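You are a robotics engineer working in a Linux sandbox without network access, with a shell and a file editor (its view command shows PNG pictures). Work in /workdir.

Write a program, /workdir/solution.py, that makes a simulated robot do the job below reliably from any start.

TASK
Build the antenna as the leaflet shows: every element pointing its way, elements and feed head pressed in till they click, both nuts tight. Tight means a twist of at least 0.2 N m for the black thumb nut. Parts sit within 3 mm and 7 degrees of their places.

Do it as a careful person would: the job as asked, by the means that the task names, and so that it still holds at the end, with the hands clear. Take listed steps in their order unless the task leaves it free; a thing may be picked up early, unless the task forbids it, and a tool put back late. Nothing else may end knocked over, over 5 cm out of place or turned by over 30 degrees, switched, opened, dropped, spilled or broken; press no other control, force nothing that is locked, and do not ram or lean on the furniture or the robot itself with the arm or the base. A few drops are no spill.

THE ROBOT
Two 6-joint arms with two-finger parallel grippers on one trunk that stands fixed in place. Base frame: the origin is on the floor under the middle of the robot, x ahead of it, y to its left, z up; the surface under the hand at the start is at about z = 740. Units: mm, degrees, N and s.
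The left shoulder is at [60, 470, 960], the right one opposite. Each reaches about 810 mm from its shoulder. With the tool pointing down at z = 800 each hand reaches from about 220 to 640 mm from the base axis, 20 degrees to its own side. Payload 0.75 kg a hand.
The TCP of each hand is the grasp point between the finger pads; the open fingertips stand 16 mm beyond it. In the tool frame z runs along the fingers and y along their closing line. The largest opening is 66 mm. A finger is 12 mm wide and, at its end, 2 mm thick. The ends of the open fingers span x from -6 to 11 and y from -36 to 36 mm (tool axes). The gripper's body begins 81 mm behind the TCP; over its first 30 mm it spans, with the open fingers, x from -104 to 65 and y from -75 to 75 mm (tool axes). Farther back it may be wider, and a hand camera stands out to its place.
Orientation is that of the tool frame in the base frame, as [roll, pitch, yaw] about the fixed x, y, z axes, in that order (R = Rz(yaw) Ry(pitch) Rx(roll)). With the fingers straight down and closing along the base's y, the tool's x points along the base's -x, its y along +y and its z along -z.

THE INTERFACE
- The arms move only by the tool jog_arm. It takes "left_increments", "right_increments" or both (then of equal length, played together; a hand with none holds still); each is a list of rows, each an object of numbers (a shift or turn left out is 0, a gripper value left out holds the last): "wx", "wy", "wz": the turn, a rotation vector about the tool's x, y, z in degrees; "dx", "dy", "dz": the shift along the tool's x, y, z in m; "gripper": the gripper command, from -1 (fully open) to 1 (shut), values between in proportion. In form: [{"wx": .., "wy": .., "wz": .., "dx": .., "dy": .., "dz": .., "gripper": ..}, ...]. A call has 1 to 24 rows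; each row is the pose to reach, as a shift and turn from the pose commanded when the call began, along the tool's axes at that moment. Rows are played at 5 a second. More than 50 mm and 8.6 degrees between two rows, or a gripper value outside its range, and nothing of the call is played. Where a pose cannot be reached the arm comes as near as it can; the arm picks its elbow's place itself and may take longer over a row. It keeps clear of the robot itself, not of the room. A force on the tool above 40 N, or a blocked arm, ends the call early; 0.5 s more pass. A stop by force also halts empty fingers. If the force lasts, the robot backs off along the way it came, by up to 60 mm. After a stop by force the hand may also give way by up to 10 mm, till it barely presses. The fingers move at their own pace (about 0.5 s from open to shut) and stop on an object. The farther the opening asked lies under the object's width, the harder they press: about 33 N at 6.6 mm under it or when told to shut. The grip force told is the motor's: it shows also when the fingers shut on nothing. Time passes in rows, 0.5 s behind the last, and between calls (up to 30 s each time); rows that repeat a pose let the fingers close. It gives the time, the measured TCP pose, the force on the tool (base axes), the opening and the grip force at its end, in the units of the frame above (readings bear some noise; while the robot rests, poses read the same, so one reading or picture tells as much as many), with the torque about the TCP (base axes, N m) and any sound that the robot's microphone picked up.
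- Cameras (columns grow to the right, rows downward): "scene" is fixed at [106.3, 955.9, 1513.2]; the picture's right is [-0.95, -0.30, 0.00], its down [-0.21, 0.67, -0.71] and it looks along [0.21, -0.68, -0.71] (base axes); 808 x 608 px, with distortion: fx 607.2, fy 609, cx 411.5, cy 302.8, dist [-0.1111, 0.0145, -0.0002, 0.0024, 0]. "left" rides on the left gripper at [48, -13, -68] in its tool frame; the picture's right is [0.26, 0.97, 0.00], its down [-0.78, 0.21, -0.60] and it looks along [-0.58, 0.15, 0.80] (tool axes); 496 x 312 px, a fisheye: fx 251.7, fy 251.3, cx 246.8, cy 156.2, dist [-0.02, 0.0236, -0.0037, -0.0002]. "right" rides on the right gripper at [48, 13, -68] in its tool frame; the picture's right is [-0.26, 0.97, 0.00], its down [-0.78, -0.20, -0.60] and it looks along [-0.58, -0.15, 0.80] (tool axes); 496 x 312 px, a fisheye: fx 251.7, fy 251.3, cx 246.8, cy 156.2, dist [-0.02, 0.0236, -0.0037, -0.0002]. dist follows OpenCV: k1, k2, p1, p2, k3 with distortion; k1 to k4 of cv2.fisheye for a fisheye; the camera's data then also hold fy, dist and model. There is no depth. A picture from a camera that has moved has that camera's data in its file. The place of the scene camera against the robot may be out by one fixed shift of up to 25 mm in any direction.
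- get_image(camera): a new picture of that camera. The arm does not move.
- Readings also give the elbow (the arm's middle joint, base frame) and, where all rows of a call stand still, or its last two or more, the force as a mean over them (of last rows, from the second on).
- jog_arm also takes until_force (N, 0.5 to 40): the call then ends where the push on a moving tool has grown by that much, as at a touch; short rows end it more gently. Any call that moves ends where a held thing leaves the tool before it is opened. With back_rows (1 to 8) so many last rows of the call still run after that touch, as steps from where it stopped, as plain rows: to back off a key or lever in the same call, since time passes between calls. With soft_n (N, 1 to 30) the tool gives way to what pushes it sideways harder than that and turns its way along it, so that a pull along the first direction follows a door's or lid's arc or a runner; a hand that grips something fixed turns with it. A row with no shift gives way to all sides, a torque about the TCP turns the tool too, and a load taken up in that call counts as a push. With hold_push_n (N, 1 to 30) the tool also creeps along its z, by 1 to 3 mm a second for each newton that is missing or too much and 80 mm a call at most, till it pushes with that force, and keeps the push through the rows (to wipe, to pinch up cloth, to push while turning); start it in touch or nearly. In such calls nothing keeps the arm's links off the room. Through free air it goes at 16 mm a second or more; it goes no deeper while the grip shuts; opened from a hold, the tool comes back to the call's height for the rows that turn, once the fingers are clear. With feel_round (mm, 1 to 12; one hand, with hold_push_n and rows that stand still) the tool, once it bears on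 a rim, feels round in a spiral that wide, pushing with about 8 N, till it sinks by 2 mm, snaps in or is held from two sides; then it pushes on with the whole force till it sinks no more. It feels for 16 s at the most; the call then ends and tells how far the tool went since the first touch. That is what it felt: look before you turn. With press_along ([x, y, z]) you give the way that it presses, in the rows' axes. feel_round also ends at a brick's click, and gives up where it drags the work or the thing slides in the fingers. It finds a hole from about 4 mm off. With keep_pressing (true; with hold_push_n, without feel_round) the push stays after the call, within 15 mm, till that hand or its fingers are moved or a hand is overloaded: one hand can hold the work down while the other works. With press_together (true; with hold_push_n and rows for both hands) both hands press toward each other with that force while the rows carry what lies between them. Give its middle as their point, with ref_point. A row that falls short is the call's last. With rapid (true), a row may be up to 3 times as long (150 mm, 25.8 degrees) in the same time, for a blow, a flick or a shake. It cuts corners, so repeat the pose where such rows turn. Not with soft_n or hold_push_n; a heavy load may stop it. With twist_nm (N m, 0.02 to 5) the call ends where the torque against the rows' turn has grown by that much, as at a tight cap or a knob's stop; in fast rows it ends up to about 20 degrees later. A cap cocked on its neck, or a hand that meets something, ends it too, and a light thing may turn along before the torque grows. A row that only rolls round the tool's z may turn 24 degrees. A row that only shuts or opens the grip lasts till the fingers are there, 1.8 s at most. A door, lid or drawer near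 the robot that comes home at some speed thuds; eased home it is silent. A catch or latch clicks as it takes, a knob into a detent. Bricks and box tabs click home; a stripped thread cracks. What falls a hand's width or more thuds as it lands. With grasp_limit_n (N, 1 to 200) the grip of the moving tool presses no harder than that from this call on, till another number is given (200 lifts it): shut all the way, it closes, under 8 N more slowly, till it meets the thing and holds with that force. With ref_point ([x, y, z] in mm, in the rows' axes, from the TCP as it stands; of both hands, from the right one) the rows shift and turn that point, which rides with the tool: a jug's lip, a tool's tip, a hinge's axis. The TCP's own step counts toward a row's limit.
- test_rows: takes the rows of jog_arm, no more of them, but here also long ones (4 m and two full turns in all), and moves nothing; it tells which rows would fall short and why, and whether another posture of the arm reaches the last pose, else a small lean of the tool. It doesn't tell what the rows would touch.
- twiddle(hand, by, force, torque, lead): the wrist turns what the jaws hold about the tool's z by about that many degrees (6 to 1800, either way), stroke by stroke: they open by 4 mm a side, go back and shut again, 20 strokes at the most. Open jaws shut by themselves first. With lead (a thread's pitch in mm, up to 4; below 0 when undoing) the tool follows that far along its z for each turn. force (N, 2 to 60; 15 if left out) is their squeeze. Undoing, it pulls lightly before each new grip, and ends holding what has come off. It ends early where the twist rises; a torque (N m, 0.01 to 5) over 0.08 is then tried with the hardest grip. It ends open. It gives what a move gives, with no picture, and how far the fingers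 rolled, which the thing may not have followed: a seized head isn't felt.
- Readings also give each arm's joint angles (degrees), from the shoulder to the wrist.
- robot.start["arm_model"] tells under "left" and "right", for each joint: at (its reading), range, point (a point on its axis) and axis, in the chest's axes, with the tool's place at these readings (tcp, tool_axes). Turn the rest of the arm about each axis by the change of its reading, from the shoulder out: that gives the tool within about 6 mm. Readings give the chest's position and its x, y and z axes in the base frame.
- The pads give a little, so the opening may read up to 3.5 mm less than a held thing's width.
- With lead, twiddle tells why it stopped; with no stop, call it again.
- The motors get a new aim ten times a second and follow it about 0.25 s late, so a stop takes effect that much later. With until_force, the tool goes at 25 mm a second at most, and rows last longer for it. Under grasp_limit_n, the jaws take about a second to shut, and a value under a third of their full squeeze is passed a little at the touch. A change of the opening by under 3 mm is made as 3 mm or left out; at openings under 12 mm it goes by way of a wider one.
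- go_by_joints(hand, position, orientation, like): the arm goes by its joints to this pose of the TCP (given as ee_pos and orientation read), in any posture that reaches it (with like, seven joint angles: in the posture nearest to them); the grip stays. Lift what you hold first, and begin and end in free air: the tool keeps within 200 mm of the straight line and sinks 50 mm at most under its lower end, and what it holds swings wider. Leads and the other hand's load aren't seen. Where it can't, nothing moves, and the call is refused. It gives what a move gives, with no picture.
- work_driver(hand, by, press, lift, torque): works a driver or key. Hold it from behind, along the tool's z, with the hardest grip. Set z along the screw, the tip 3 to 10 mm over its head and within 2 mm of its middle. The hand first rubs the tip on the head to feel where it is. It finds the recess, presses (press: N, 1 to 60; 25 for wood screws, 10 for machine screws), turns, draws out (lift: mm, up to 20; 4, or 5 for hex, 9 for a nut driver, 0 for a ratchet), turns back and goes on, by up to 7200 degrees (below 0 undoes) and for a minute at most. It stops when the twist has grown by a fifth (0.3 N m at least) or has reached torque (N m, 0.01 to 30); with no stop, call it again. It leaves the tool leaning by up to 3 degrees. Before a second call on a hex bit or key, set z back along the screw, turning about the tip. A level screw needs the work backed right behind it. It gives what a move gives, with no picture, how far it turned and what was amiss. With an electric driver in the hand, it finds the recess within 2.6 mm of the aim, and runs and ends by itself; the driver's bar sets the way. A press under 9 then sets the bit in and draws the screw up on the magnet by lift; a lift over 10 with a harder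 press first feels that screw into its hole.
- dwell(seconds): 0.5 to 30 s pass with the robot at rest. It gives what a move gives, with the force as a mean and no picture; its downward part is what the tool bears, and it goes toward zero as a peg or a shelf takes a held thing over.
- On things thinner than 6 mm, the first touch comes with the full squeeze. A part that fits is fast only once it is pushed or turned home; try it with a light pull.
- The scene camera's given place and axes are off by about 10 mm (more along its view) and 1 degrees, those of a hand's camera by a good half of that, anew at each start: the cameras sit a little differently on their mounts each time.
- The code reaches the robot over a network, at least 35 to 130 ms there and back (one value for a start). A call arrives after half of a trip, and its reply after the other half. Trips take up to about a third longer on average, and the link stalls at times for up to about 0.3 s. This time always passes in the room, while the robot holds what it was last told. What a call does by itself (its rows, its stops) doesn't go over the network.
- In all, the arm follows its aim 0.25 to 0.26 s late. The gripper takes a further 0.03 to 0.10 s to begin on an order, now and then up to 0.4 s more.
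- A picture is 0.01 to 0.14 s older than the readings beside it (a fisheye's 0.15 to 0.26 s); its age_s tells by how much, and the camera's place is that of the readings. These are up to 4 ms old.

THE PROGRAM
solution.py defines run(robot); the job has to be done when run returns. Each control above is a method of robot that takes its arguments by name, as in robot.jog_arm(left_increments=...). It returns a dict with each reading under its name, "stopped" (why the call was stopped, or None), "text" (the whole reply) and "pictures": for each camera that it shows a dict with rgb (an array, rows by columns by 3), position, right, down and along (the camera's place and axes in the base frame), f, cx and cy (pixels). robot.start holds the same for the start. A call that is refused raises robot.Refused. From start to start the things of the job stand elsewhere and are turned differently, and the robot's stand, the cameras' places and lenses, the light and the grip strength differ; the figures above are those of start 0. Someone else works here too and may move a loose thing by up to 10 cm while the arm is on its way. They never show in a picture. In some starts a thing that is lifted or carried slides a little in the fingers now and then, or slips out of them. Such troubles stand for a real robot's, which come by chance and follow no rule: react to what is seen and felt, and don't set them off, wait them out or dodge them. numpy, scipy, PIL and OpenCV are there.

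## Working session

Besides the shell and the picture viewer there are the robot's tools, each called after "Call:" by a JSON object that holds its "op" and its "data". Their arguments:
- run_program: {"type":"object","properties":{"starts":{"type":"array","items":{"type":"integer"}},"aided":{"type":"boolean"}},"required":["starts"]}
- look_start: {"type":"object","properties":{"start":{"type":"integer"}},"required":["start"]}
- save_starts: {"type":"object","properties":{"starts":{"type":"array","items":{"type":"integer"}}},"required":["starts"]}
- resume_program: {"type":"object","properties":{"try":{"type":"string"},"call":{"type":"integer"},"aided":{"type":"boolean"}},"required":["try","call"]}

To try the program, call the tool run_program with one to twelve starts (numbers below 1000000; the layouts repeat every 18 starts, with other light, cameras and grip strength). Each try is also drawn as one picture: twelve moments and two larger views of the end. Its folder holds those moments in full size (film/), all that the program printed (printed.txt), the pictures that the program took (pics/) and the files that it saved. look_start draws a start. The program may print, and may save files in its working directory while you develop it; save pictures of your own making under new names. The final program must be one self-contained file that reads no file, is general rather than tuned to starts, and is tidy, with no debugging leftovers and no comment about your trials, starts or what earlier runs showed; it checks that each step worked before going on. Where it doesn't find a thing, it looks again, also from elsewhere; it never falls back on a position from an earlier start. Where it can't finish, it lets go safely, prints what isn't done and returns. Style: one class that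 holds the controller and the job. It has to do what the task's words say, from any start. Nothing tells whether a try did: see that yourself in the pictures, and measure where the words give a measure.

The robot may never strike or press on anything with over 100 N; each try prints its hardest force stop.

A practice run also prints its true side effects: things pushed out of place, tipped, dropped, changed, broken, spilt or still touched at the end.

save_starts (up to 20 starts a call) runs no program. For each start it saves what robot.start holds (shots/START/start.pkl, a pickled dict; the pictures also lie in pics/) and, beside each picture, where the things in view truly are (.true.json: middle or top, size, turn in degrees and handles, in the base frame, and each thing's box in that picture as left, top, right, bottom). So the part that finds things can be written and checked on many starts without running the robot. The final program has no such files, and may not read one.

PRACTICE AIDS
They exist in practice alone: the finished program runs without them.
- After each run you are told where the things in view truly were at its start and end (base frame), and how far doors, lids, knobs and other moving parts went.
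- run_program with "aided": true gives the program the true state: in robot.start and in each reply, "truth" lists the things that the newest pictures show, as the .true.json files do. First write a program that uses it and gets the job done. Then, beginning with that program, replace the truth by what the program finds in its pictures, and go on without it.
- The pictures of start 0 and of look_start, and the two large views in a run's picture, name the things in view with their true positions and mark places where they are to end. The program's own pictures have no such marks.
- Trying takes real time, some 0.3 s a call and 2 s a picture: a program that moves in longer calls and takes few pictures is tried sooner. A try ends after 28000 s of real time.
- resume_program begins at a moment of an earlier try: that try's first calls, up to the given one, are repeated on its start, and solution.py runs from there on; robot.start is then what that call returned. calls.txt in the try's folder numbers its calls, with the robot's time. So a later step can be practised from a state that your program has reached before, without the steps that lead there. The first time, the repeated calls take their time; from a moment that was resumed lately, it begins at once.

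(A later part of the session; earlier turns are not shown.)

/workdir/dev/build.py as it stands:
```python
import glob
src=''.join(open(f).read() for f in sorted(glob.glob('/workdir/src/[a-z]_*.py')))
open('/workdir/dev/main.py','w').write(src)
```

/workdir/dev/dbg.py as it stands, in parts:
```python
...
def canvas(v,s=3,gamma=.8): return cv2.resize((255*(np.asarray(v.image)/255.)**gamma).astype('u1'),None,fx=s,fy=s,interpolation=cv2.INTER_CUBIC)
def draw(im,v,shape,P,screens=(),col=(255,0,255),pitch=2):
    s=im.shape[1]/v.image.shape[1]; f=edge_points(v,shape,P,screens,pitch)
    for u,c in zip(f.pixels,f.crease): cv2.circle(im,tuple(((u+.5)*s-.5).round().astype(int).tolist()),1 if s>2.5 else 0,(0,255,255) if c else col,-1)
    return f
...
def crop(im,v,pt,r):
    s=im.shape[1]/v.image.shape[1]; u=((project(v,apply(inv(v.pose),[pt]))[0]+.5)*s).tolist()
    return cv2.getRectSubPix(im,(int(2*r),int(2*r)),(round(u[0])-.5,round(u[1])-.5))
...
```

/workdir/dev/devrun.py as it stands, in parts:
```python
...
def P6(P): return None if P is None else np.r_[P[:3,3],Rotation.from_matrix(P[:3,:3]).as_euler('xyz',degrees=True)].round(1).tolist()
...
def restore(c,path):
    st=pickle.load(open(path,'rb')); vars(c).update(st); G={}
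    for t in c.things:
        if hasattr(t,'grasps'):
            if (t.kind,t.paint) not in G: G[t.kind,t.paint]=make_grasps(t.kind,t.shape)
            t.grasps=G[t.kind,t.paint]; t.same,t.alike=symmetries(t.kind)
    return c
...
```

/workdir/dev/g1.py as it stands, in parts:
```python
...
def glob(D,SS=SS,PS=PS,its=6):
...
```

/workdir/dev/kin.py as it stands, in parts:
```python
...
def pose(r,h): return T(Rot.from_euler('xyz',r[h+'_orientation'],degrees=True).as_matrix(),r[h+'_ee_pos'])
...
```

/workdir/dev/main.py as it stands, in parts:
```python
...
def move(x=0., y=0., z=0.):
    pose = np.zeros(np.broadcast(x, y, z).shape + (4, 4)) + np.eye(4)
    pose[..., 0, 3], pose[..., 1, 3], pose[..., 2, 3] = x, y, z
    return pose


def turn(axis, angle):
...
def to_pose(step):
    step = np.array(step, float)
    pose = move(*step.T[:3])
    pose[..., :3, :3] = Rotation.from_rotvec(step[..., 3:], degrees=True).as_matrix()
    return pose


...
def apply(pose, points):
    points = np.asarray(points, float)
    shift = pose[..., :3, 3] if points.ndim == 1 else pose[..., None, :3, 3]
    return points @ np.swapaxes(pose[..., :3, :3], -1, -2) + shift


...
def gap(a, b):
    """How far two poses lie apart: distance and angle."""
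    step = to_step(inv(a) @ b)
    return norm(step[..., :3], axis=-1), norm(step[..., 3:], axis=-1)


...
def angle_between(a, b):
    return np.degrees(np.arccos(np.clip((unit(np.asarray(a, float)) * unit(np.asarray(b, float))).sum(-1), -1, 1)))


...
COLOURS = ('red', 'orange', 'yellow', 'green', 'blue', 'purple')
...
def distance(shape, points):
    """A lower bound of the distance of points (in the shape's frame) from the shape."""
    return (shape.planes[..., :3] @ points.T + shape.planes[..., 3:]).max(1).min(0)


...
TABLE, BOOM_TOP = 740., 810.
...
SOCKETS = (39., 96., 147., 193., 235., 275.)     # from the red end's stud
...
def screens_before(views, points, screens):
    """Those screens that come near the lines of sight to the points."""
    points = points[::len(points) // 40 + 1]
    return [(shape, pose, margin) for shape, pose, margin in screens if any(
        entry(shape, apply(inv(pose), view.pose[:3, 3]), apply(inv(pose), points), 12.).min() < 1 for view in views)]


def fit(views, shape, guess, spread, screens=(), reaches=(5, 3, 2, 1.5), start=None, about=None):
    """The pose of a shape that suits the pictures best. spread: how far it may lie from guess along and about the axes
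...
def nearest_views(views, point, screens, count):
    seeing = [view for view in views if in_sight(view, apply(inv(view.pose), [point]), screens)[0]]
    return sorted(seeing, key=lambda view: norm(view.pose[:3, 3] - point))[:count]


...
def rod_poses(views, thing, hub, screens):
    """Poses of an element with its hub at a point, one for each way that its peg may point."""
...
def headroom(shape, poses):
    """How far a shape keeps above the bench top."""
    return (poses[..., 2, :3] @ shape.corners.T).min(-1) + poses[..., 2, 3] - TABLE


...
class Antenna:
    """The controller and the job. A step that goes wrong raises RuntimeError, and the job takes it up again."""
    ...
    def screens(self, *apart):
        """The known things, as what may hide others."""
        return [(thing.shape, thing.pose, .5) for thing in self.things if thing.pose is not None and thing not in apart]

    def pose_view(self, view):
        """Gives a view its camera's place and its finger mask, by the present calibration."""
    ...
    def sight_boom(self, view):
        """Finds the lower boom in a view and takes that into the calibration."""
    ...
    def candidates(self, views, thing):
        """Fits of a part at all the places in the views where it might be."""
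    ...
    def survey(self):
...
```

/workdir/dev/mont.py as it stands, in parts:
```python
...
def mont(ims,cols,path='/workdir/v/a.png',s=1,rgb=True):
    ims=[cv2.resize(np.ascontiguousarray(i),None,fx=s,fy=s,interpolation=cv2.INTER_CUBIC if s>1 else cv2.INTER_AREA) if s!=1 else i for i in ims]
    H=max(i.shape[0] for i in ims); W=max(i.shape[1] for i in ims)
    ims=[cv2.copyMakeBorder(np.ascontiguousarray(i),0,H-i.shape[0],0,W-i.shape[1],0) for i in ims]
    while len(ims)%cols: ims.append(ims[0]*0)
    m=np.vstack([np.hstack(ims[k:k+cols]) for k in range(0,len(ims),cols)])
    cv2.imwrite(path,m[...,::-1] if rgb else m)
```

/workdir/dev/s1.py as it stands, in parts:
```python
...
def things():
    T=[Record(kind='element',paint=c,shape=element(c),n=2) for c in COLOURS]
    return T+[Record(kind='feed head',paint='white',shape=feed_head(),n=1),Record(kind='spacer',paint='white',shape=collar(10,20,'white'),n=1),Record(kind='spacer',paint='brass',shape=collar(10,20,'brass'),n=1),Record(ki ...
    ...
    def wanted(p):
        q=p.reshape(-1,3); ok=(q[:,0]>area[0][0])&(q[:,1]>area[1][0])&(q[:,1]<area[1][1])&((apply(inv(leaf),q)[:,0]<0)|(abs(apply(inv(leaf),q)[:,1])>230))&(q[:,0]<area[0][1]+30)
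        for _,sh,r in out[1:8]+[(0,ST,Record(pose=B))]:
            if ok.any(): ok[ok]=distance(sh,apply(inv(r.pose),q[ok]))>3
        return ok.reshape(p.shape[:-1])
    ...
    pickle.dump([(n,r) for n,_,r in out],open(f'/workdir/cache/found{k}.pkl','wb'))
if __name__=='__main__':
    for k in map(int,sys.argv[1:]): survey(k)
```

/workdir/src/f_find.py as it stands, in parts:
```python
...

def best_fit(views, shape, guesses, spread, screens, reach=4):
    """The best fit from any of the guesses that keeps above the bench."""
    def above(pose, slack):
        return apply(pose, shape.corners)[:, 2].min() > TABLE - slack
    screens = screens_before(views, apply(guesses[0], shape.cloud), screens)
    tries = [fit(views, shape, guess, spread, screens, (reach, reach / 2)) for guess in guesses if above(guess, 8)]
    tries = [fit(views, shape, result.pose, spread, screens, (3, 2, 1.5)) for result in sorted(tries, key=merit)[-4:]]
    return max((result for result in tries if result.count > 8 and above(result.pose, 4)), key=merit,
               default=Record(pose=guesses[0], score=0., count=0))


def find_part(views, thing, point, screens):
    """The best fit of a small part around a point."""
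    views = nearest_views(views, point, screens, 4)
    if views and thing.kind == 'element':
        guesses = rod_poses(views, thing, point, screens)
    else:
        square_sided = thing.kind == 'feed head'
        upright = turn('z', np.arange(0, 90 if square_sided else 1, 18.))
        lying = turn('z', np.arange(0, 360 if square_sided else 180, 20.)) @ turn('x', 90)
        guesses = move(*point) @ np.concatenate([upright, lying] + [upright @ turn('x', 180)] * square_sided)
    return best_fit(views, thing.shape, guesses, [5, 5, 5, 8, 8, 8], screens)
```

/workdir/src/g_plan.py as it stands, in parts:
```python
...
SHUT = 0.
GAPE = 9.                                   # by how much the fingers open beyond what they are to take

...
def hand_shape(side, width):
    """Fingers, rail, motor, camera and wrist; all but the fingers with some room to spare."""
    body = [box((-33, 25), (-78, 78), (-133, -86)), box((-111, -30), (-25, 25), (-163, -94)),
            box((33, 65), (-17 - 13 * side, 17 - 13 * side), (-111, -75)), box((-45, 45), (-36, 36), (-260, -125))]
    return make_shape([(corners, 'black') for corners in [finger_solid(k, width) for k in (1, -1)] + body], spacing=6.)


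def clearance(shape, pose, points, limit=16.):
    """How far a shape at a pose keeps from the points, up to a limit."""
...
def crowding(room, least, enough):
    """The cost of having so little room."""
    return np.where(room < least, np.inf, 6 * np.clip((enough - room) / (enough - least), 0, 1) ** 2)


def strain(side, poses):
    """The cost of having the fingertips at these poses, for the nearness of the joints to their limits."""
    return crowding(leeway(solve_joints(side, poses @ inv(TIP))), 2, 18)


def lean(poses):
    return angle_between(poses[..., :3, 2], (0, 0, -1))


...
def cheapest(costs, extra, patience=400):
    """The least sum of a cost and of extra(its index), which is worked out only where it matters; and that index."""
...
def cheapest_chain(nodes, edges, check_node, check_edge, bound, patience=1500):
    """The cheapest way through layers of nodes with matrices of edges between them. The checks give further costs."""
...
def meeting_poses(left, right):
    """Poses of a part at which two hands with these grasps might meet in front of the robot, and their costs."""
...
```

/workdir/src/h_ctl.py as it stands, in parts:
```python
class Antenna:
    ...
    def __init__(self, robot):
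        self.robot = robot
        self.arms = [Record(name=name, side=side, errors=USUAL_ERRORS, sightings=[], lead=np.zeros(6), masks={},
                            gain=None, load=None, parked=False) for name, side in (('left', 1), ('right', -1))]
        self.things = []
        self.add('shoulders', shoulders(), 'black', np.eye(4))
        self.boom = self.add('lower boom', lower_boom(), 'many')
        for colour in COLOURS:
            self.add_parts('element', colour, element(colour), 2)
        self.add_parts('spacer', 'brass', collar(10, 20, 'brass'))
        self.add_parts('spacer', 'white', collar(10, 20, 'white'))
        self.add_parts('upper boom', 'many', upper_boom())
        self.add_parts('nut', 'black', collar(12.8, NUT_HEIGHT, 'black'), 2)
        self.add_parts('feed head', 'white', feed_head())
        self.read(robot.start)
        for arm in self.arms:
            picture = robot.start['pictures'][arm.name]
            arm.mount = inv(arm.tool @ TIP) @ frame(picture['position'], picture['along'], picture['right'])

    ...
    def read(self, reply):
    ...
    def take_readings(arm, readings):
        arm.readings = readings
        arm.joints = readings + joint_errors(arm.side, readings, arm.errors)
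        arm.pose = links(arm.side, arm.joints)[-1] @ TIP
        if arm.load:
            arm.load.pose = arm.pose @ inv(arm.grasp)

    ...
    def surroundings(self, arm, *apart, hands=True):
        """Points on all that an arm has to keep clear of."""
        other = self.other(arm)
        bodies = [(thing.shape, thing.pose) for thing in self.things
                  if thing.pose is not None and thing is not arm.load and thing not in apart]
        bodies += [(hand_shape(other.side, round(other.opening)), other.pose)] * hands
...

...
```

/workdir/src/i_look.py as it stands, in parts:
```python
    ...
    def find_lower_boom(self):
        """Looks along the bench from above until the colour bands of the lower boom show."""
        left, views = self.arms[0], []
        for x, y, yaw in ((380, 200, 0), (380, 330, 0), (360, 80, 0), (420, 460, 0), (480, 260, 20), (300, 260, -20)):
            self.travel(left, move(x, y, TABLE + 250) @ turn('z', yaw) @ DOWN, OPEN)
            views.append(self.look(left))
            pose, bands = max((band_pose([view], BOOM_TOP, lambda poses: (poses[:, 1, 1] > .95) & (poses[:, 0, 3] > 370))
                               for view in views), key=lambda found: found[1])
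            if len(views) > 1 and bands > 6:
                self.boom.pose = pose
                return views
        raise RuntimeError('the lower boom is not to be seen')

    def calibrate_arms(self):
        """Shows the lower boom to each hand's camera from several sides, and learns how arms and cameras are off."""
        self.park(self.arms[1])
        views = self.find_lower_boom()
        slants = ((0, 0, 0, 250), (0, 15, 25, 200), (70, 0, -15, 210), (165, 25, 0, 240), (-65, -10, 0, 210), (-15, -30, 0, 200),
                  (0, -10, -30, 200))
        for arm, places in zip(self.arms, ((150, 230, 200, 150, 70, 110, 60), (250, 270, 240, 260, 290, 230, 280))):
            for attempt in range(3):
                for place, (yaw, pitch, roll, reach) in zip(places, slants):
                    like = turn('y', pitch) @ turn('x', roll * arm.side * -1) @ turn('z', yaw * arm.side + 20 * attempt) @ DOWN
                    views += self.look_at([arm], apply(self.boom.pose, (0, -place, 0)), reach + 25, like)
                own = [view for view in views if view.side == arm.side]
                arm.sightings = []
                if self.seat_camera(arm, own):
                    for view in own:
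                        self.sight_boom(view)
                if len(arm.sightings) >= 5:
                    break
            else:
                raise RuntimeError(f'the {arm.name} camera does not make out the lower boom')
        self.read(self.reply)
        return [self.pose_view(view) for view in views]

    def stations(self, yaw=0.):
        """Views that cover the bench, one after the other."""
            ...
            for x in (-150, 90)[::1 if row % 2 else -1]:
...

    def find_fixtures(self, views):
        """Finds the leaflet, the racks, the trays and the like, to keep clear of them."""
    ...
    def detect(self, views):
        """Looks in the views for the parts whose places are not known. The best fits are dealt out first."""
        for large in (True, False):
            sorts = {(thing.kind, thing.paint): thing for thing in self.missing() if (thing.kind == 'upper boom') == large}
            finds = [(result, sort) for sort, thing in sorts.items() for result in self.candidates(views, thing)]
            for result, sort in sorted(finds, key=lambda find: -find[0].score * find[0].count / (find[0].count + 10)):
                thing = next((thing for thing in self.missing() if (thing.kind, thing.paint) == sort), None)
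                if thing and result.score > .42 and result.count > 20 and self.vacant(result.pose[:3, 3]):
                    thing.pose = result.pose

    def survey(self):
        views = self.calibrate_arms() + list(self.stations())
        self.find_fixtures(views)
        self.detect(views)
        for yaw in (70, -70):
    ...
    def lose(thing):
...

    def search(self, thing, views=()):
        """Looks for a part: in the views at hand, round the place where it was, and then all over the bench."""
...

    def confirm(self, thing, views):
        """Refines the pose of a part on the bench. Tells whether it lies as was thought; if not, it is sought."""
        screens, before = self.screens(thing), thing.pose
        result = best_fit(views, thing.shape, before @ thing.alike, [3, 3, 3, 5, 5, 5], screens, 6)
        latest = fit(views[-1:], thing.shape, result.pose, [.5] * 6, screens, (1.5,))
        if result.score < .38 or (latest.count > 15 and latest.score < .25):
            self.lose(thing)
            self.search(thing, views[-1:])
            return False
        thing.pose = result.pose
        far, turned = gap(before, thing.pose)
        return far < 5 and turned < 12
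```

```bash
cd /workdir; cat runs/013_start0/notes.txt; ls runs/013_start0 runs/013_start0/ck; tail -3 runs/013_start0/calls.txt | cut -c1-200
```

```text
detect 30 cpu 11 missing ['blue element11']
detect 44 cpu 1 missing ['blue element11']
detect 58 cpu 1 missing ['blue element11']
[450.3, 364.5, 810.0, 0.0, 0.0, 0.2] [(9, array([ 0.6, -0.2,  0.1, -1.3,  0.1, -1.8])), (7, array([ 0.3,  0. , -0.3, -0.4, -0.2, -1.7]))] ['stand', 'base plate', 'leaflet', 'rack', 'rack', 'holder', 'tray', 'tray', 'rest']
== ck 190 survey t=330 real=243 cpu=33 view=58
runs/013_start0:
calls.txt
ck
film
film.png
notes.txt
pics
printed.txt
solution.py
survey.pkl
views

runs/013_start0/ck:
190.pkl
188 328.4 s dwell
189 328.5 s get_image
190 330.4 s dwell
```

```bash
cd /workdir/dev; export OMP_NUM_THREADS=1 OPENBLAS_NUM_THREADS=1; cat > off.py <<'E'
from devrun import *
import glob
def rdir(run): return glob.glob(f'/workdir/runs/{run}*')[0]
def load(run,n=None):
    d=rdir(run); n=n or max(int(os.path.basename(p)[:-4]) for p in glob.glob(d+'/ck/*.pkl'))
    return restore(Antenna.__new__(Antenna),f'{d}/ck/{n}.pkl')
def mk(c,d,repose=False):
    v=Record(**d); v.image=v.image.astype('f4'); v.mask=np.full(v.image.shape[:2],1e9,'f4'); P=v.pose; c.pose_view(v)
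    if not repose: v.pose=P
    return v
def view(c,run,n,repose=False): return mk(c,pickle.load(open(f'{rdir(run)}/views/{n}.pkl','rb')),repose)
def sviews(c,run): return [mk(c,d) for d in pickle.load(open(rdir(run)+'/survey.pkl','rb'))]
def at(c,v):
    for n,P in v.things:
        if n<len(c.things): c.things[n].pose=P
def over(c,v,s=2,things=None):
    im=canvas(v,s)
    for t in things or c.things:
        if t.pose is not None and t.kind!='shoulders': draw(im,v,t.shape,t.pose,c.screens(t),pitch=3)
    return im
E
python3 - <<'E'
from off import *
c=load('013'); V=sviews(c,'013')
for t in c.things:
    if t.paint=='blue': print(P6(t.pose))
t=c.things[11]
for r in c.candidates(V,t): print(P6(r.pose),r.score,r.count)
vs=nearest_views(V,np.array([543,315,747.]),[],4); mont([over(c,v,1.5) for v in vs],2)
E
```

```text
[564.2, 291.6, 750.5, -96.8, 3.5, 141.7]
None
[325.6, -140.5, 749.0, 0.0, 0.0, -96.0] 0.0 0
```

View /workdir/v/a.png

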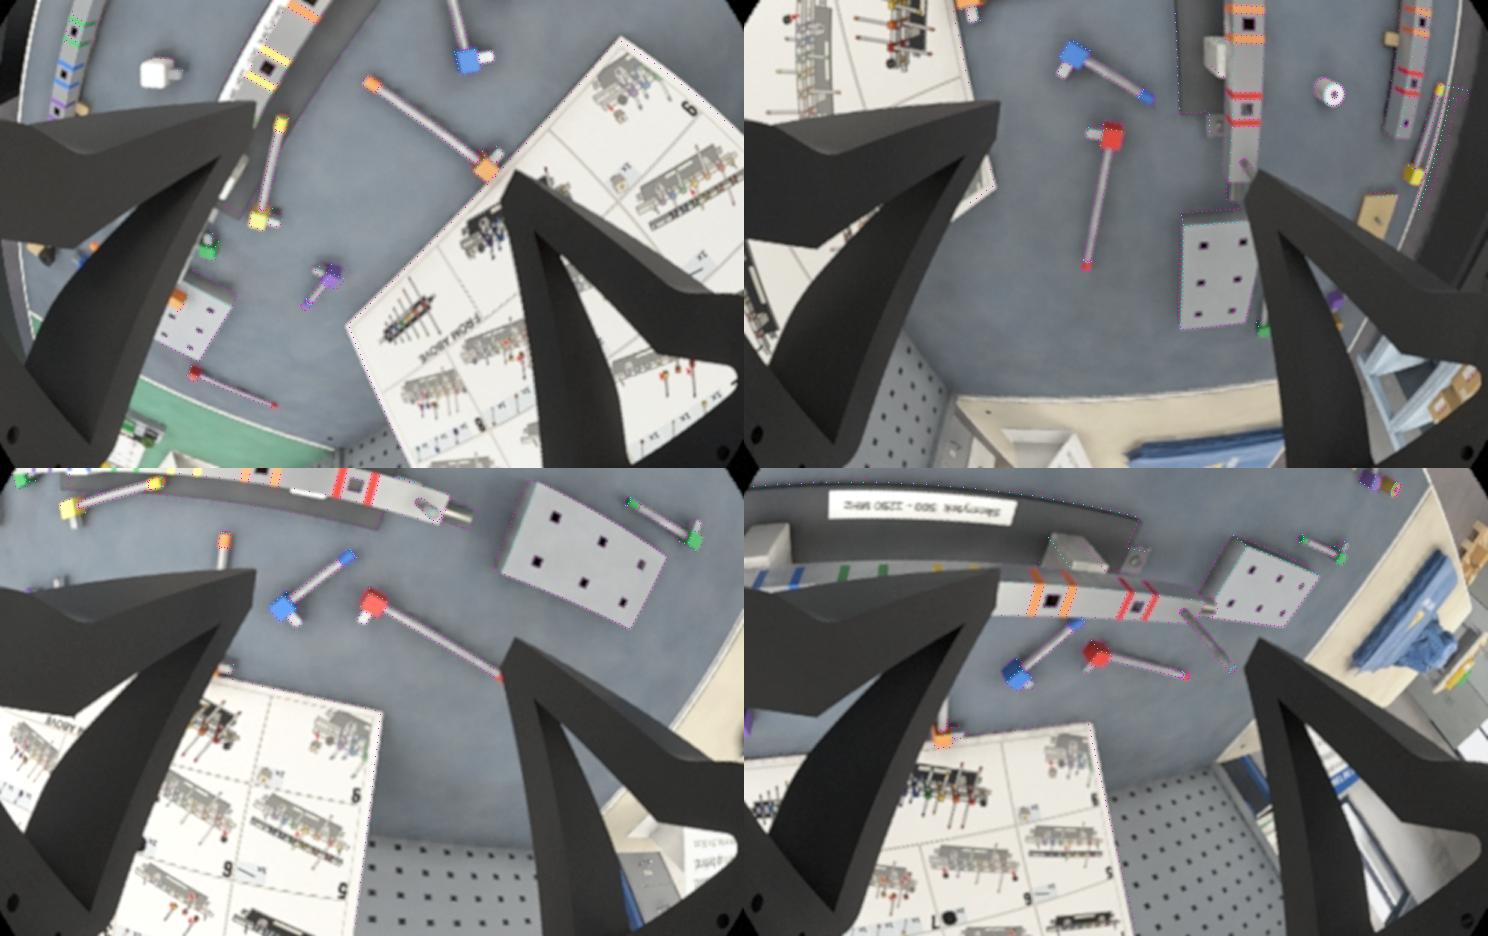

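```bash
cd /workdir/dev; export OMP_NUM_THREADS=1 OPENBLAS_NUM_THREADS=1; python3 - <<'E'
from off import *
c=load('013'); V=sviews(c,'013'); t=c.things[11]; p=np.array([325.6,-140.5,749]); S=c.screens()
vs=nearest_views(V,p,S,4); G=rod_poses(vs,t,p,S)
print([(nm(t),P6(t.pose)) for t in c.things if t.pose is not None and norm(t.pose[:3,3]-p)<120])
for g in G:
    r=fit(vs,t.shape,g,[5,5,5,8,8,8],S,(4,2)); print(P6(r.pose),round(r.score,2),r.count,round(headroom(t.shape,g),1),round(headroom(t.shape,r.pose),1))
mont([crop(over(c,v,4),v,p,150) for v in vs],4)
E
```

```text
[('black nut17', [262.6, -160.7, 753.1, -0.4, 2.1, 0.6]), ('black nut18', [399.0, -212.4, 747.4, 0.9, 1.2, -0.4]), ('wood tray26', [241.5, -135.4, 748.0, 0.0, -0.0, -4.4])]
[324.7, -141.0, 746.0, 3.1, 4.5, -90.2] 0.65 230 -11.2 -14.6
[324.7, -141.2, 746.6, 43.7, 5.3, -90.2] 0.65 228 -7.9 -10.8
[324.9, -141.1, 745.7, 90.5, 4.3, -90.3] 0.63 240 0.2 -4.1
[325.6, -141.2, 746.7, 132.0, 5.3, -91.2] 0.56 250 -3.1 -6.2
[324.7, -141.1, 746.0, -177.0, 4.6, -90.1] 0.6 251 0.7 -4.1
[324.6, -141.3, 747.3, -138.6, 6.1, -90.0] 0.61 251 -3.1 -5.6
[324.9, -141.0, 745.9, -90.8, 4.4, -90.3] 0.68 250 0.2 -3.9
[324.8, -141.2, 747.0, -46.7, 5.6, -90.4] 0.61 246 -7.9 -9.9
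```

View /workdir/v/a.png

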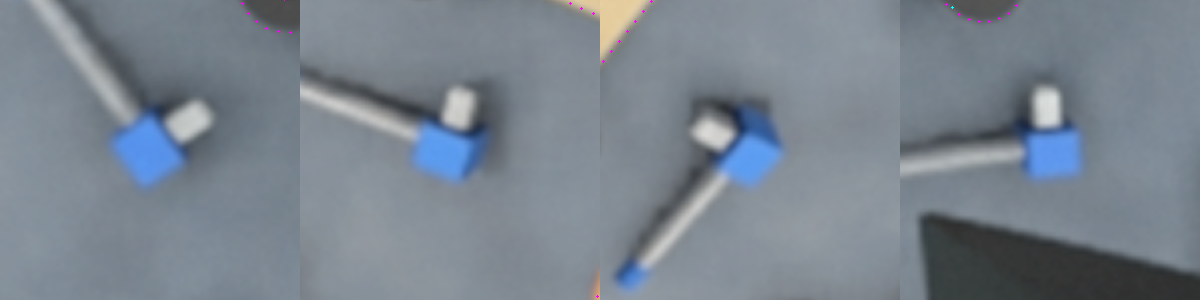

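```bash
cd /workdir/dev; export OMP_NUM_THREADS=1 OPENBLAS_NUM_THREADS=1; python3 - <<'E'
from off import *
c=load('013'); V=sviews(c,'013'); c.things[11].pose=to_pose([324.9,-141,745.9,0,0,0])@turn('z',-90.3)@turn('y',4.4)@turn('x',-90)
def rep():
    o=[]
    for t in c.things:
        if t.loose or t.kind in('rack','tray'):
            S=c.screens(t); vs=nearest_views(V,t.pose[:3,3],S,4); r=fit(vs,t.shape,t.pose,[5,5,5,8,8,8] if t.loose else [5,5,5,.3,.3,3],screens_before(vs,apply(t.pose,t.shape.cloud),S),(4,3,2,1.5))
            o.append((round(r.pose[1,3]),t.kind[:2],round(float(apply(r.pose,t.shape.corners)[:,2].min()-TABLE),1),round(float(r.score),2)))
    print(*[f'{y}{k}:{h}/{s}' for y,k,h,s in sorted(o)])
    print([(len(a.sightings),a.errors[:9].round(1)) for a in c.arms])
rep()
for v in V[16:]: c.sight_boom(v)
for v in V: c.pose_view(v)
rep()
print([v.side for v in V]); print(np.array([v.pose[:3,3] for v in V[9:]]).round().tolist())
E
```

```text
-267el:1.3/0.81 -213nu:-0.4/0.65 -161nu:3.5/0.85 -141el:-4.2/0.68 -136tr:-2.8/0.77 -127ra:-1.6/0.81 -77el:8.2/0.7 2el:-0.5/0.72 48el:-3.1/0.75 72el:-1.2/0.76 150fe:-0.0/0.72 232el:0.9/0.76 291el:-1.1/0.77 328sp:1.2/0.72 348up:4.9/0.73 362el:0.5/0.78 413el:0.1/0.73 499tr:0.0/0.76 525ra:0.2/0.81 595el:0.0/0.8 632el:1.2/0.71 645sp:-0.2/0.75
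[(9, array([ 0.6, -0.2,  0.1, -1.3,  0.1, -1.8, -0.1, -0.1,  1.1])), (7, array([ 0.3,  0. , -0.3, -0.4, -0.2, -1.7, -0. , -0.1,  1. ]))]
-268el:1.2/0.81 -213nu:-0.5/0.66 -162nu:4.5/0.85 -142el:-2.6/0.68 -136tr:-1.8/0.78 -128ra:0.2/0.86 -78el:9.0/0.73 2el:-0.4/0.73 47el:-2.2/0.76 71el:-0.6/0.76 149fe:-0.5/0.73 231el:1.2/0.76 291el:-0.8/0.8 327sp:1.3/0.76 347up:6.2/0.74 362el:0.6/0.78 413el:-2.3/0.74 500tr:-0.1/0.78 525ra:0.1/0.81 596el:-0.3/0.82 632el:1.2/0.72 646sp:-1.0/0.79
[(26, array([ 0.6, -0.4,  0.2, -1.3, -0.1, -1.7,  0. ,  0.1,  1. ])), (10, array([ 0.2,  0. , -0.3, -0.4, -0.2, -1.7, -0.1, -0.2,  1. ]))]
[1, 1, 1, 1, 1, 1, 1, 1, 1, -1, -1, -1, -1, -1, -1, -1, 1, 1, 1, 1, 1, 1, 1, 1, 1, 1, 1, -1, -1, -1, 1, 1, 1, 1, 1, 1, 1, 1, 1, 1, -1, -1, -1, -1, 1, 1, 1, 1, 1, 1, 1, 1, 1, 1, 1, 1, -1, -1]
[[295.0, 73.0, 1023.0], [375.0, 28.0, 1008.0], [327.0, 142.0, 1007.0], [397.0, -82.0, 985.0], [356.0, -37.0, 995.0], [287.0, 79.0, 952.0], [323.0, -17.0, 960.0], [436.0, 646.0, 1032.0], [195.0, 646.0, 1045.0], [195.0, 487.0, 1041.0], [435.0, 488.0, 1034.0], [436.0, 330.0, 1041.0], [195.0, 330.0, 1043.0], [195.0, 172.0, 1035.0], [436.0, 173.0, 1038.0], [364.0, 12.0, 1005.0], [195.0, 13.0, 1039.0], [197.0, -67.0, 1042.0], [436.0, -128.0, 1032.0], [437.0, -247.0, 1038.0], [195.0, -249.0, 1046.0], [531.0, 566.0, 1033.0], [291.0, 565.0, 1043.0], [289.0, 408.0, 1042.0], [531.0, 410.0, 1034.0], [531.0, 248.0, 1042.0], [289.0, 248.0, 1045.0], [292.0, 93.0, 1038.0], [455.0, 92.0, 1027.0], [448.0, 14.0, 1044.0], [292.0, -68.0, 1042.0], [241.0, -209.0, 1036.0], [478.0, -206.0, 1040.0], [481.0, -364.0, 1039.0], [237.0, -369.0, 1044.0], [479.0, 765.0, 1032.0], [237.0, 762.0, 1044.0], [238.0, 603.0, 1043.0], [476.0, 605.0, 1035.0], [479.0, 447.0, 1040.0], [237.0, 445.0, 1046.0], [237.0, 288.0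, 1038.0], [480.0, 287.0, 1038.0], [402.0, 131.0, 1015.0], [240.0, 128.0, 1040.0], [161.0, -26.0, 1014.0], [412.0, 47.0, 983.0], [533.0, -167.0, 1026.0], [293.0, -167.0, 1044.0]]
```

```bash
cd /workdir; cat > dev/sub.py <<'E'
def sub(f,a,b,n=1):
    f='/workdir/src/'+f; s=open(f).read(); assert s.count(a)==n,(f,a,s.count(a)); open(f,'w').write(s.replace(a,b))
def cut(f,a,b,new):
    f='/workdir/src/'+f; s=open(f).read(); i=s.index(a); j=s.index(b,i) if b else len(s); open(f,'w').write(s[:i]+new+s[j:])
E
cd dev; python3 - <<'E'
from sub import *
sub('h_ctl.py',"inv(arm.grasp)","inv(arm.grasp['pose'])",2)
sub('f_find.py','''def best_fit(views, shape, guesses, spread, screens, reach=4):
    """The best fit from any of the guesses that keeps above the bench."""
    def above(pose, slack):
        return apply(pose, shape.corners)[:, 2].min() > TABLE - slack
    screens = screens_before(views, apply(guesses[0], shape.cloud), screens)
    tries = [fit(views, shape, guess, spread, screens, (reach, reach / 2)) for guess in guesses if above(guess, 8)]
    tries = [fit(views, shape, result.pose, spread, screens, (3, 2, 1.5)) for result in sorted(tries, key=merit)[-4:]]
    return max((result for result in tries if result.count > 8 and above(result.pose, 4)), key=merit,
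''','''def best_fit(views, shape, guesses, spread, screens, reach=4):
    """The best fit from any of the guesses that keeps above the bench."""
    screens = screens_before(views, apply(guesses[0], shape.cloud), screens)
    tries = [fit(views, shape, guess, spread, screens, (reach, reach / 2)) for guess in guesses if headroom(shape, guess) > -9]
    tries = [fit(views, shape, result.pose, spread, screens, (3, 2, 1.5)) for result in sorted(tries, key=merit)[-4:]]
    return max((result for result in tries if result.count > 8 and headroom(shape, result.pose) > -6), key=merit,
''')
sub('i_look.py','''                    thing.pose = result.pose

    def survey(self):
        views = self.calibrate_arms() + list(self.stations())
        self.find_fixtures(views)
''','''                    thing.pose = self.bedded(thing, result.pose)

    def bedded(self, thing, pose):
        """A part's pose, set down onto what the part lies on if that is near."""
        points = apply(pose, thing.shape.cloud)
        drop = points[:, 2].min() - TABLE
        for other in self.things:
            if other.kind in ('tray', 'rest', 'rack', 'holder', 'base plate'):
                top = headroom(other.shape, other.pose) + TABLE + np.ptp(other.shape.corners[:, 2])
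                over = distance(other.shape, apply(inv(other.pose), points * [1, 1, 0] + [0, 0, top - 2])) < -1
                drop = (points[over, 2] - top).min(initial=drop)
        return move(z=-drop) @ pose if abs(drop) < 6 else pose

    def survey(self):
        views, more = self.calibrate_arms(), list(self.stations())
        for view in more:
            self.sight_boom(view)
        views = [self.pose_view(view) for view in views + more]
        self.read(self.reply)
        self.find_fixtures(views)
''')
sub('i_look.py','''        self.read(self.reply)
        return [self.pose_view(view) for view in views]
''','''        return views
''')
cut('i_look.py','    def confirm',None,'''    def confirm(self, thing, views):
        """Refines the pose of a part on the bench. Tells whether it lies as was thought; if not, it is sought."""
        before = thing.pose
        screens = screens_before(views, apply(before, thing.shape.cloud), self.screens(thing))
        rough = best_fit(views, thing.shape, before @ thing.alike, [3, 3, 3, 5, 5, 5], screens, 6).pose
        result = fit(views, thing.shape, self.bedded(thing, rough), [4, 4, 1, 4, 4, 6], screens, (3, 2, 1.5), rough,
                     move(*apply(rough, thing.shape.middle)))
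        latest = fit(views[-1:], thing.shape, result.pose, [.5] * 6, screens, (1.5,))
        if result.score < .38 or (latest.count > 15 and latest.score < .25):
            self.lose(thing)
            self.search(thing, views[-1:])
            return False
        thing.pose = result.pose
        far, turned = gap(before, thing.pose)
        return far < 5 and turned < 12

    def measure_load(self, arm, view):
        """Finds in a view, by either camera, how a part sits in a hand. Tells whether it sits as was thought."""
        thing, before = arm.load, arm.load.pose
        own = view.side == arm.side
        screens = self.screens(thing) + [(hand_shape(arm.side, round(arm.opening)), arm.pose, .5)] * (not own)
        screens = screens_before([view], apply(before, thing.shape.cloud), screens)
        spread = [3, .5, 2, 1.5, 6, 1.5] if own else [4, 3, 3, 8, 6, 4]
        slips = [move(x, 0, z) @ turn('y', angle) for angle, x, z in itertools.product((0, -12, 12, -25, 25), (0, -6, 6), (0, 5))]
        guesses = [*(before @ thing.alike[:1 if own else None]), *(arm.pose @ slips[1:] @ inv(arm.grasp['pose']))]
        results = []
        for guess in guesses:
            results.append(fit([view], thing.shape, guess, spread, screens, (8, 5, 3, 2, 1.5), about=arm.pose))
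            best = max(results, key=merit)
            if len(results) >= (1 if own else len(thing.alike)) and best.score > .55:
                break
        if best.score < .35:
            raise RuntimeError(f'the {thing.paint} {thing.kind} does not show in the {arm.name} hand')
        thing.pose, arm.grasp['pose'] = best.pose, inv(best.pose) @ arm.pose
        far, turned = gap(before, best.pose)
        return far < 6 and turned < 12

    def site(self, views, goal, *apart):
        """Where a place on the antenna appears to lie in these views."""
        boom, goal = self.boom, self.boom.pose @ goal
        result = fit(views, boom.shape, boom.pose, [2, 2, 1, .5, .5, .6], self.screens(boom, *apart), (6, 4, 2, 1.5), about=goal)
        return result.pose @ inv(boom.pose) @ goal if result.score > .35 else goal
''')
sub('g_plan.py',"GAPE = 9. ","STANDOFF = 40.\nGAPE = 9. ")
E
cd ..; cat > src/j_route.py <<'E'

    # ------------------------------------------------------------ choosing how to hold a part

    def nearby(self, arm, thing, places, *more):
        """The points of the surroundings, and of more bodies (shape, pose), that a hand at work at some places can come near."""
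        points = np.vstack([self.surroundings(arm, thing, hands=False)] + [apply(pose, shape.cloud) for shape, pose in more])
        places = places.reshape(-1, 4, 4)[:, :3, 3]
        reach = thing.shape.radius * 2 + 260
        return points[((points > places.min(0) - reach) & (points < places.max(0) + reach)).all(1)]

    @staticmethod
    def posture_costs(arm, grasps, poses):
        """What speaks against having the open hand at these poses, the things around aside."""
        costs = lean(poses) / 20 + strain(arm.side, poses)
        for shift in (poses @ move(z=-STANDOFF), move(z=STANDOFF) @ poses):
            costs += strain(arm.side, shift) / 3
        for width in np.unique(grasps['width']):
            some = grasps['width'] == width
            costs[some] += crowding(headroom(hand_shape(arm.side, round(width + GAPE)), poses[some]), .5, 3)
        return costs

    @staticmethod
    def access(arm, thing, grasp, pose, points):
        """The cost of the tightness of the open hand's way to a grasp of a part at a pose."""
        if clearance(hand_shape(arm.side, round(grasp['width'] + 5)), grasp['pose'], thing.shape.cloud, 2) < .8:
            return np.inf
        hand, room = hand_shape(arm.side, round(grasp['width'] + GAPE)), 7.
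        for back in (0, 10, 24, STANDOFF):
            room = clearance(hand, pose @ grasp['pose'] @ move(z=-back), points, room) if room > 1 else room
        return float(crowding(room, 1, 7))

    def taking(self, arm, thing, grasps, *more):
        """The costs of picking a part up by each grasp, and a closer check of one."""
        points = self.nearby(arm, thing, thing.pose, *more)
        return (grasps['cost'] + self.posture_costs(arm, grasps, thing.pose @ grasps['pose']),
                functools.lru_cache(None)(lambda index: self.access(arm, thing, grasps[index], thing.pose, points)))

    def setting(self, arm, thing, grasps, goals, usable):
        """The costs of setting a part at one of the goals by each grasp, and a closer check of one: added cost and goal."""
        points, costs = self.nearby(arm, thing, goals), np.full((len(grasps), len(goals)), np.inf)
        costs[usable] = self.posture_costs(arm, grasps[usable], goals @ grasps['pose'][usable, None])

        @functools.lru_cache(None)
        def check(index):
            cost, goal = cheapest(costs[index], lambda k: self.access(arm, thing, grasps[index], goals[k], points), 30)
            return cost - costs[index].min(), goal
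        return costs.min(1), check

    def meeting(self, giver, thing, held, wanted, points):
        """The cost of passing a part from one grasp to another, and the part's best pose for that."""
        holds = [(giver, held), (self.other(giver), wanted)]
        hands = [hand_shape(arm.side, round(grasp['width'] + GAPE)) for arm, grasp in holds]
        giving = apply(held['pose'], hands[0].cloud)
        room = min(clearance(hands[1], wanted['pose'] @ move(z=-back), giving, 10) for back in (0, 20))
        cost = crowding(room, 3, 10) + self.access(holds[1][0], thing, wanted, np.eye(4), giving[:0])
        if cost == np.inf:
            return cost, None
        poses, costs = meeting_poses(*[grasp['pose'] for _, grasp in holds[::giver.side]])
        for arm, grasp in holds:
            costs += strain(arm.side, poses @ grasp['pose']) + strain(arm.side, poses @ grasp['pose'] @ move(z=-STANDOFF)) / 2

        def trouble(index):
            bodies = [(thing.shape, poses[index])] + [(hand, poses[index] @ grasp['pose']) for hand, (_, grasp) in zip(hands, holds)]
            return crowding(min(min(clearance(*body, points, 22), headroom(*body)) for body in bodies), 18, 22)
        extra, index = cheapest(costs, trouble, 40)
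        return cost + extra, None if index is None else poses[index]

    def route(self, thing, goals, mounting=True):
        """The cheapest way of a part to one of the goals: its cost, its holds (arm, grasp) in turn, and that goal."""
        holder, best = self.holder(thing), Record(cost=70., holds=None)
        grasps = np.append(thing.grasps, holder.grasp) if holder else thing.grasps
        last = np.arange(len(grasps)) == len(grasps) - 1
        takes = {arm.name: (np.where(last & (arm is holder), 0, np.inf), lambda index: 0.) if holder
                 else self.taking(arm, thing, grasps) for arm in self.arms}
        usable = grasps['firm'] if mounting else np.isfinite(np.minimum(takes['left'][0], takes['right'][0]))
        sets = {arm.name: self.setting(arm, thing, grasps, goals, usable) for arm in self.arms}
        points = self.surroundings(self.arms[0], thing, hands=False)
        points = points[points[:, 2] > TABLE + 30]
        for hops, first in itertools.product(range(3 if mounting else 1), self.arms):
            arms = [first, self.other(first), first][:hops + 1]
            costs = [takes[first.name][0]] + [np.where(last & bool(holder), np.inf, grasps['cost'] + 7)] * hops
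            costs[-1] = costs[-1] + sets[arms[-1].name][0]
            costs[1:-1] = [np.where(grasps['passing'], cost, np.inf) for cost in costs[1:-1]]
            layers = [np.argsort(cost)[:min(500, np.isfinite(cost).sum())] for cost in costs]
            if not min(map(len, layers)):
                continue
            edges = [passing_costs(grasps['pose'][a], grasps['pose'][b]) for a, b in zip(layers, layers[1:])]

            def check_node(layer, node):
                index = layers[layer][node]
                return ((takes[first.name][1](index) if layer == 0 else 0)
                        + (sets[arms[-1].name][1](index)[0] if layer == hops else 0))

            def check_edge(layer, a, b):
                return self.meeting(arms[layer], thing, grasps[layers[layer][a]], grasps[layers[layer + 1][b]], points)[0]

            cost, chain = cheapest_chain([cost[layer] for cost, layer in zip(costs, layers)], edges, check_node, check_edge, best.cost)
            if chain:
                best = Record(cost=cost, holds=[(arm, grasps[layer[node]].copy()) for arm, layer, node in zip(arms, layers, chain)],
                              goal=goals[sets[arms[-1].name][1](layers[-1][chain[-1]])[1]])
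        return best
E
cat >> src/g_plan.py <<'E'


def passing_costs(held, wanted):
    """A first estimate of the costs of passing a part from each of some grasps to each of others."""
    angle = angle_between(held[:, None, :3, 2], wanted[:, :3, 2])
    apart = norm(held[:, None, :3, 3] - wanted[:, :3, 3], axis=-1)
    crossed = abs(held[:, :3, 1] @ wanted[:, :3, 1].T) < .3
    return np.where((angle > 65) & (angle < 150) & ((apart > 14) | crossed), abs(angle - 100) / 30, np.inf)
E
cd dev; python3 build.py; export OMP_NUM_THREADS=1 OPENBLAS_NUM_THREADS=1; cat > p1.py <<'E'
from off import *
def goal_of(t,upper=False):
    i=COLOURS.index(t.paint); return move(0,-SOCKETS[i],8.3+40*upper)@turn('z',180*((i+upper)%2))
def gs(g): 
    P=g['pose']; return 'w%.0f p%s z%s y%s'%(g['width'],P[:3,3].round().astype(int).tolist(),P[:3,2].round(1).tolist(),P[:3,1].round(1).tolist())
if __name__=='__main__':
  c=load('013'); c.things[11].pose=to_pose([324.9,-141,745.9,0,0,0])@turn('z',-90.3)@turn('y',4.4)@turn('x',-90)
  n=[0]; m=c.meeting
  def mm(*a): n[0]+=1; return m(*a)
  c.meeting=mm
  for t in c.things:
    if t.loose: t.pose=c.bedded(t,t.pose)
  for t in c.things:
    if t.loose:
        G=goal_of(t) if t.kind=='element' else move(0,0,40) if t.kind=='upper boom' else move(0,-349,51) if t.kind=='feed head' else move(0,-312*(t.paint=='white'),10 if t.kind=='spacer' else 48.6)
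        t0=time.time(); n[0]=0; r=c.route(t,c.boom.pose@G@t.same)
        print(nm(t),t.pose[:2,3].round(),'%.1fs n%d cost %.1f'%(time.time()-t0,n[0],r.cost),*[a.name[0]+' '+gs(g) for a,g in r.holds or []])
E
python3 p1.py
```

```text
red element2 [543. 363.] 0.7s n191 cost 24.1 l w7 p[31, 4, 0] z[0.0, 1.0, -0.0] y[0.0, 0.0, 1.0] r w7 p[51, -4, 4] z[-0.5, -0.6, 0.6] y[0.0, -0.7, -0.7] l w18 p[0, 0, 0] z[-0.5, 0.0, -0.9] y[0.0, 1.0, 0.0]
red element3 [ 527. -267.] 0.2s n40 cost 15.6 r w7 p[54, 4, 1] z[0.0, 1.0, 0.3] y[0.0, -0.3, 1.0] l w18 p[0, 0, 0] z[-0.5, 0.0, -0.9] y[0.0, 1.0, 0.0]
orange element4 [636. 232.] 0.1s n22 cost 22.6 l w7 p[70, 4, 0] z[0.0, 1.0, -0.0] y[0.0, 0.0, 1.0] r w7 p[42, -4, 4] z[0.0, -0.7, 0.7] y[0.0, -0.7, -0.7] l w18 p[0, 0, -3] z[0.0, 0.0, -1.0] y[0.0, -1.0, 0.0]
orange element5 [463. -78.] 0.1s n2 cost 16.5 r w7 p[38, 0, -4] z[-0.7, 0.0, -0.7] y[0.0, 1.0, 0.0] l w18 p[0, 0, 0] z[0.5, 0.0, -0.9] y[0.0, -1.0, 0.0]
yellow element6 [502.  72.] 0.5s n27 cost 26.8 l w7 p[30, 4, 1] z[-0.3, 0.9, 0.3] y[0.0, -0.3, 1.0] r w7 p[70, -4, 4] z[0.0, -0.7, 0.7] y[0.0, -0.7, -0.7] l w18 p[0, 0, -3] z[0.0, 0.0, -1.0] y[0.0, -1.0, 0.0]
yellow element7 [219. 414.] 0.2s n61 cost 23.4 l w7 p[20, 4, 0] z[-0.3, 1.0, -0.0] y[0.0, 0.0, 1.0] r w7 p[54, -4, 4] z[0.0, -0.7, 0.7] y[0.0, -0.7, -0.7] l w18 p[0, 0, -3] z[0.0, 0.0, -1.0] y[0.0, -1.0, 0.0]
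green element8 [373. 631.] 0.1s n83 cost 21.2 l w7 p[42, 4, 0] z[0.0, 1.0, -0.0] y[0.0, -0.0, -1.0] r w7 p[70, -4, 4] z[0.0, -0.7, 0.7] y[0.0, -0.7, -0.7] l w18 p[0, 0, -3] z[0.0, 0.0, -1.0] y[0.0, -1.0, 0.0]
green element9 [472.   2.] 0.0s n2 cost 12.1 r w7 p[53, 4, 0] z[-0.3, 1.0, -0.0] y[0.0, 0.0, 1.0] l w18 p[0, 0, -3] z[0.0, 0.0, -1.0] y[0.0, -1.0, 0.0]
blue element10 [564. 292.] 0.1s n17 cost 20.7 l w7 p[21, 4, 1] z[0.0, 1.0, 0.3] y[0.0, 0.3, -1.0] r w7 p[54, -4, 4] z[0.0, -0.7, 0.7] y[0.0, 0.7, 0.7] l w18 p[0, 0, -3] z[0.0, 0.0, -1.0] y[0.0, -1.0, 0.0]
blue element11 [ 325. -141.] 0.1s n23 cost 11.5 r w7 p[42, 4, 0] z[0.0, 1.0, -0.0] y[0.0, -0.0, -1.0] l w18 p[0, 0, 0] z[0.0, 0.0, -1.0] y[0.0, 1.0, 0.0]
purple element12 [273. 595.] 0.1s n18 cost 25.9 l w7 p[32, 4, 0] z[0.3, 1.0, -0.0] y[0.0, -0.0, -1.0] r w7 p[51, 0, 5] z[-0.5, -0.0, 0.9] y[0.0, -1.0, -0.0] l w18 p[0, 0, 0] z[-0.5, 0.0, -0.9] y[0.0, -1.0, -0.0]
purple element13 [599.  47.] 0.0s n0 cost 70.0
brass spacer14 [257. 645.] 0.3s n0 cost 2.3 l w20 p[-1, -1, -4] z[-0.2, -0.2, -1.0] y[-0.7, 0.7, 0.0]
white spacer15 [352. 327.] 0.2s n0 cost 0.9 l w20 p[0, 0, -4] z[0.0, 0.0, -1.0] y[0.5, 0.9, 0.0]
many upper boom16 [268. 348.] 0.0s n0 cost 0.9 l w20 p[0, -174, -16] z[0.0, 0.0, -1.0] y[1.0, 0.0, 0.0]
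black nut17 [ 263. -161.] 0.2s n0 cost 8.3 l w25 p[0, 0, -1] z[0.1, -0.5, -0.9] y[1.0, 0.3, -0.0]
black nut18 [ 399. -212.] 0.9s n450 cost 70.0
white feed head19 [358. 150.] 0.3s n150 cost 14.3 l w7 p[0, -3, -19] z[-0.0, -1.0, 0.3] y[-1.0, 0.0, 0.0] r w22 p[2, 0, -3] z[0.5, 0.0, -0.9] y[0.0, 1.0, 0.0]
```

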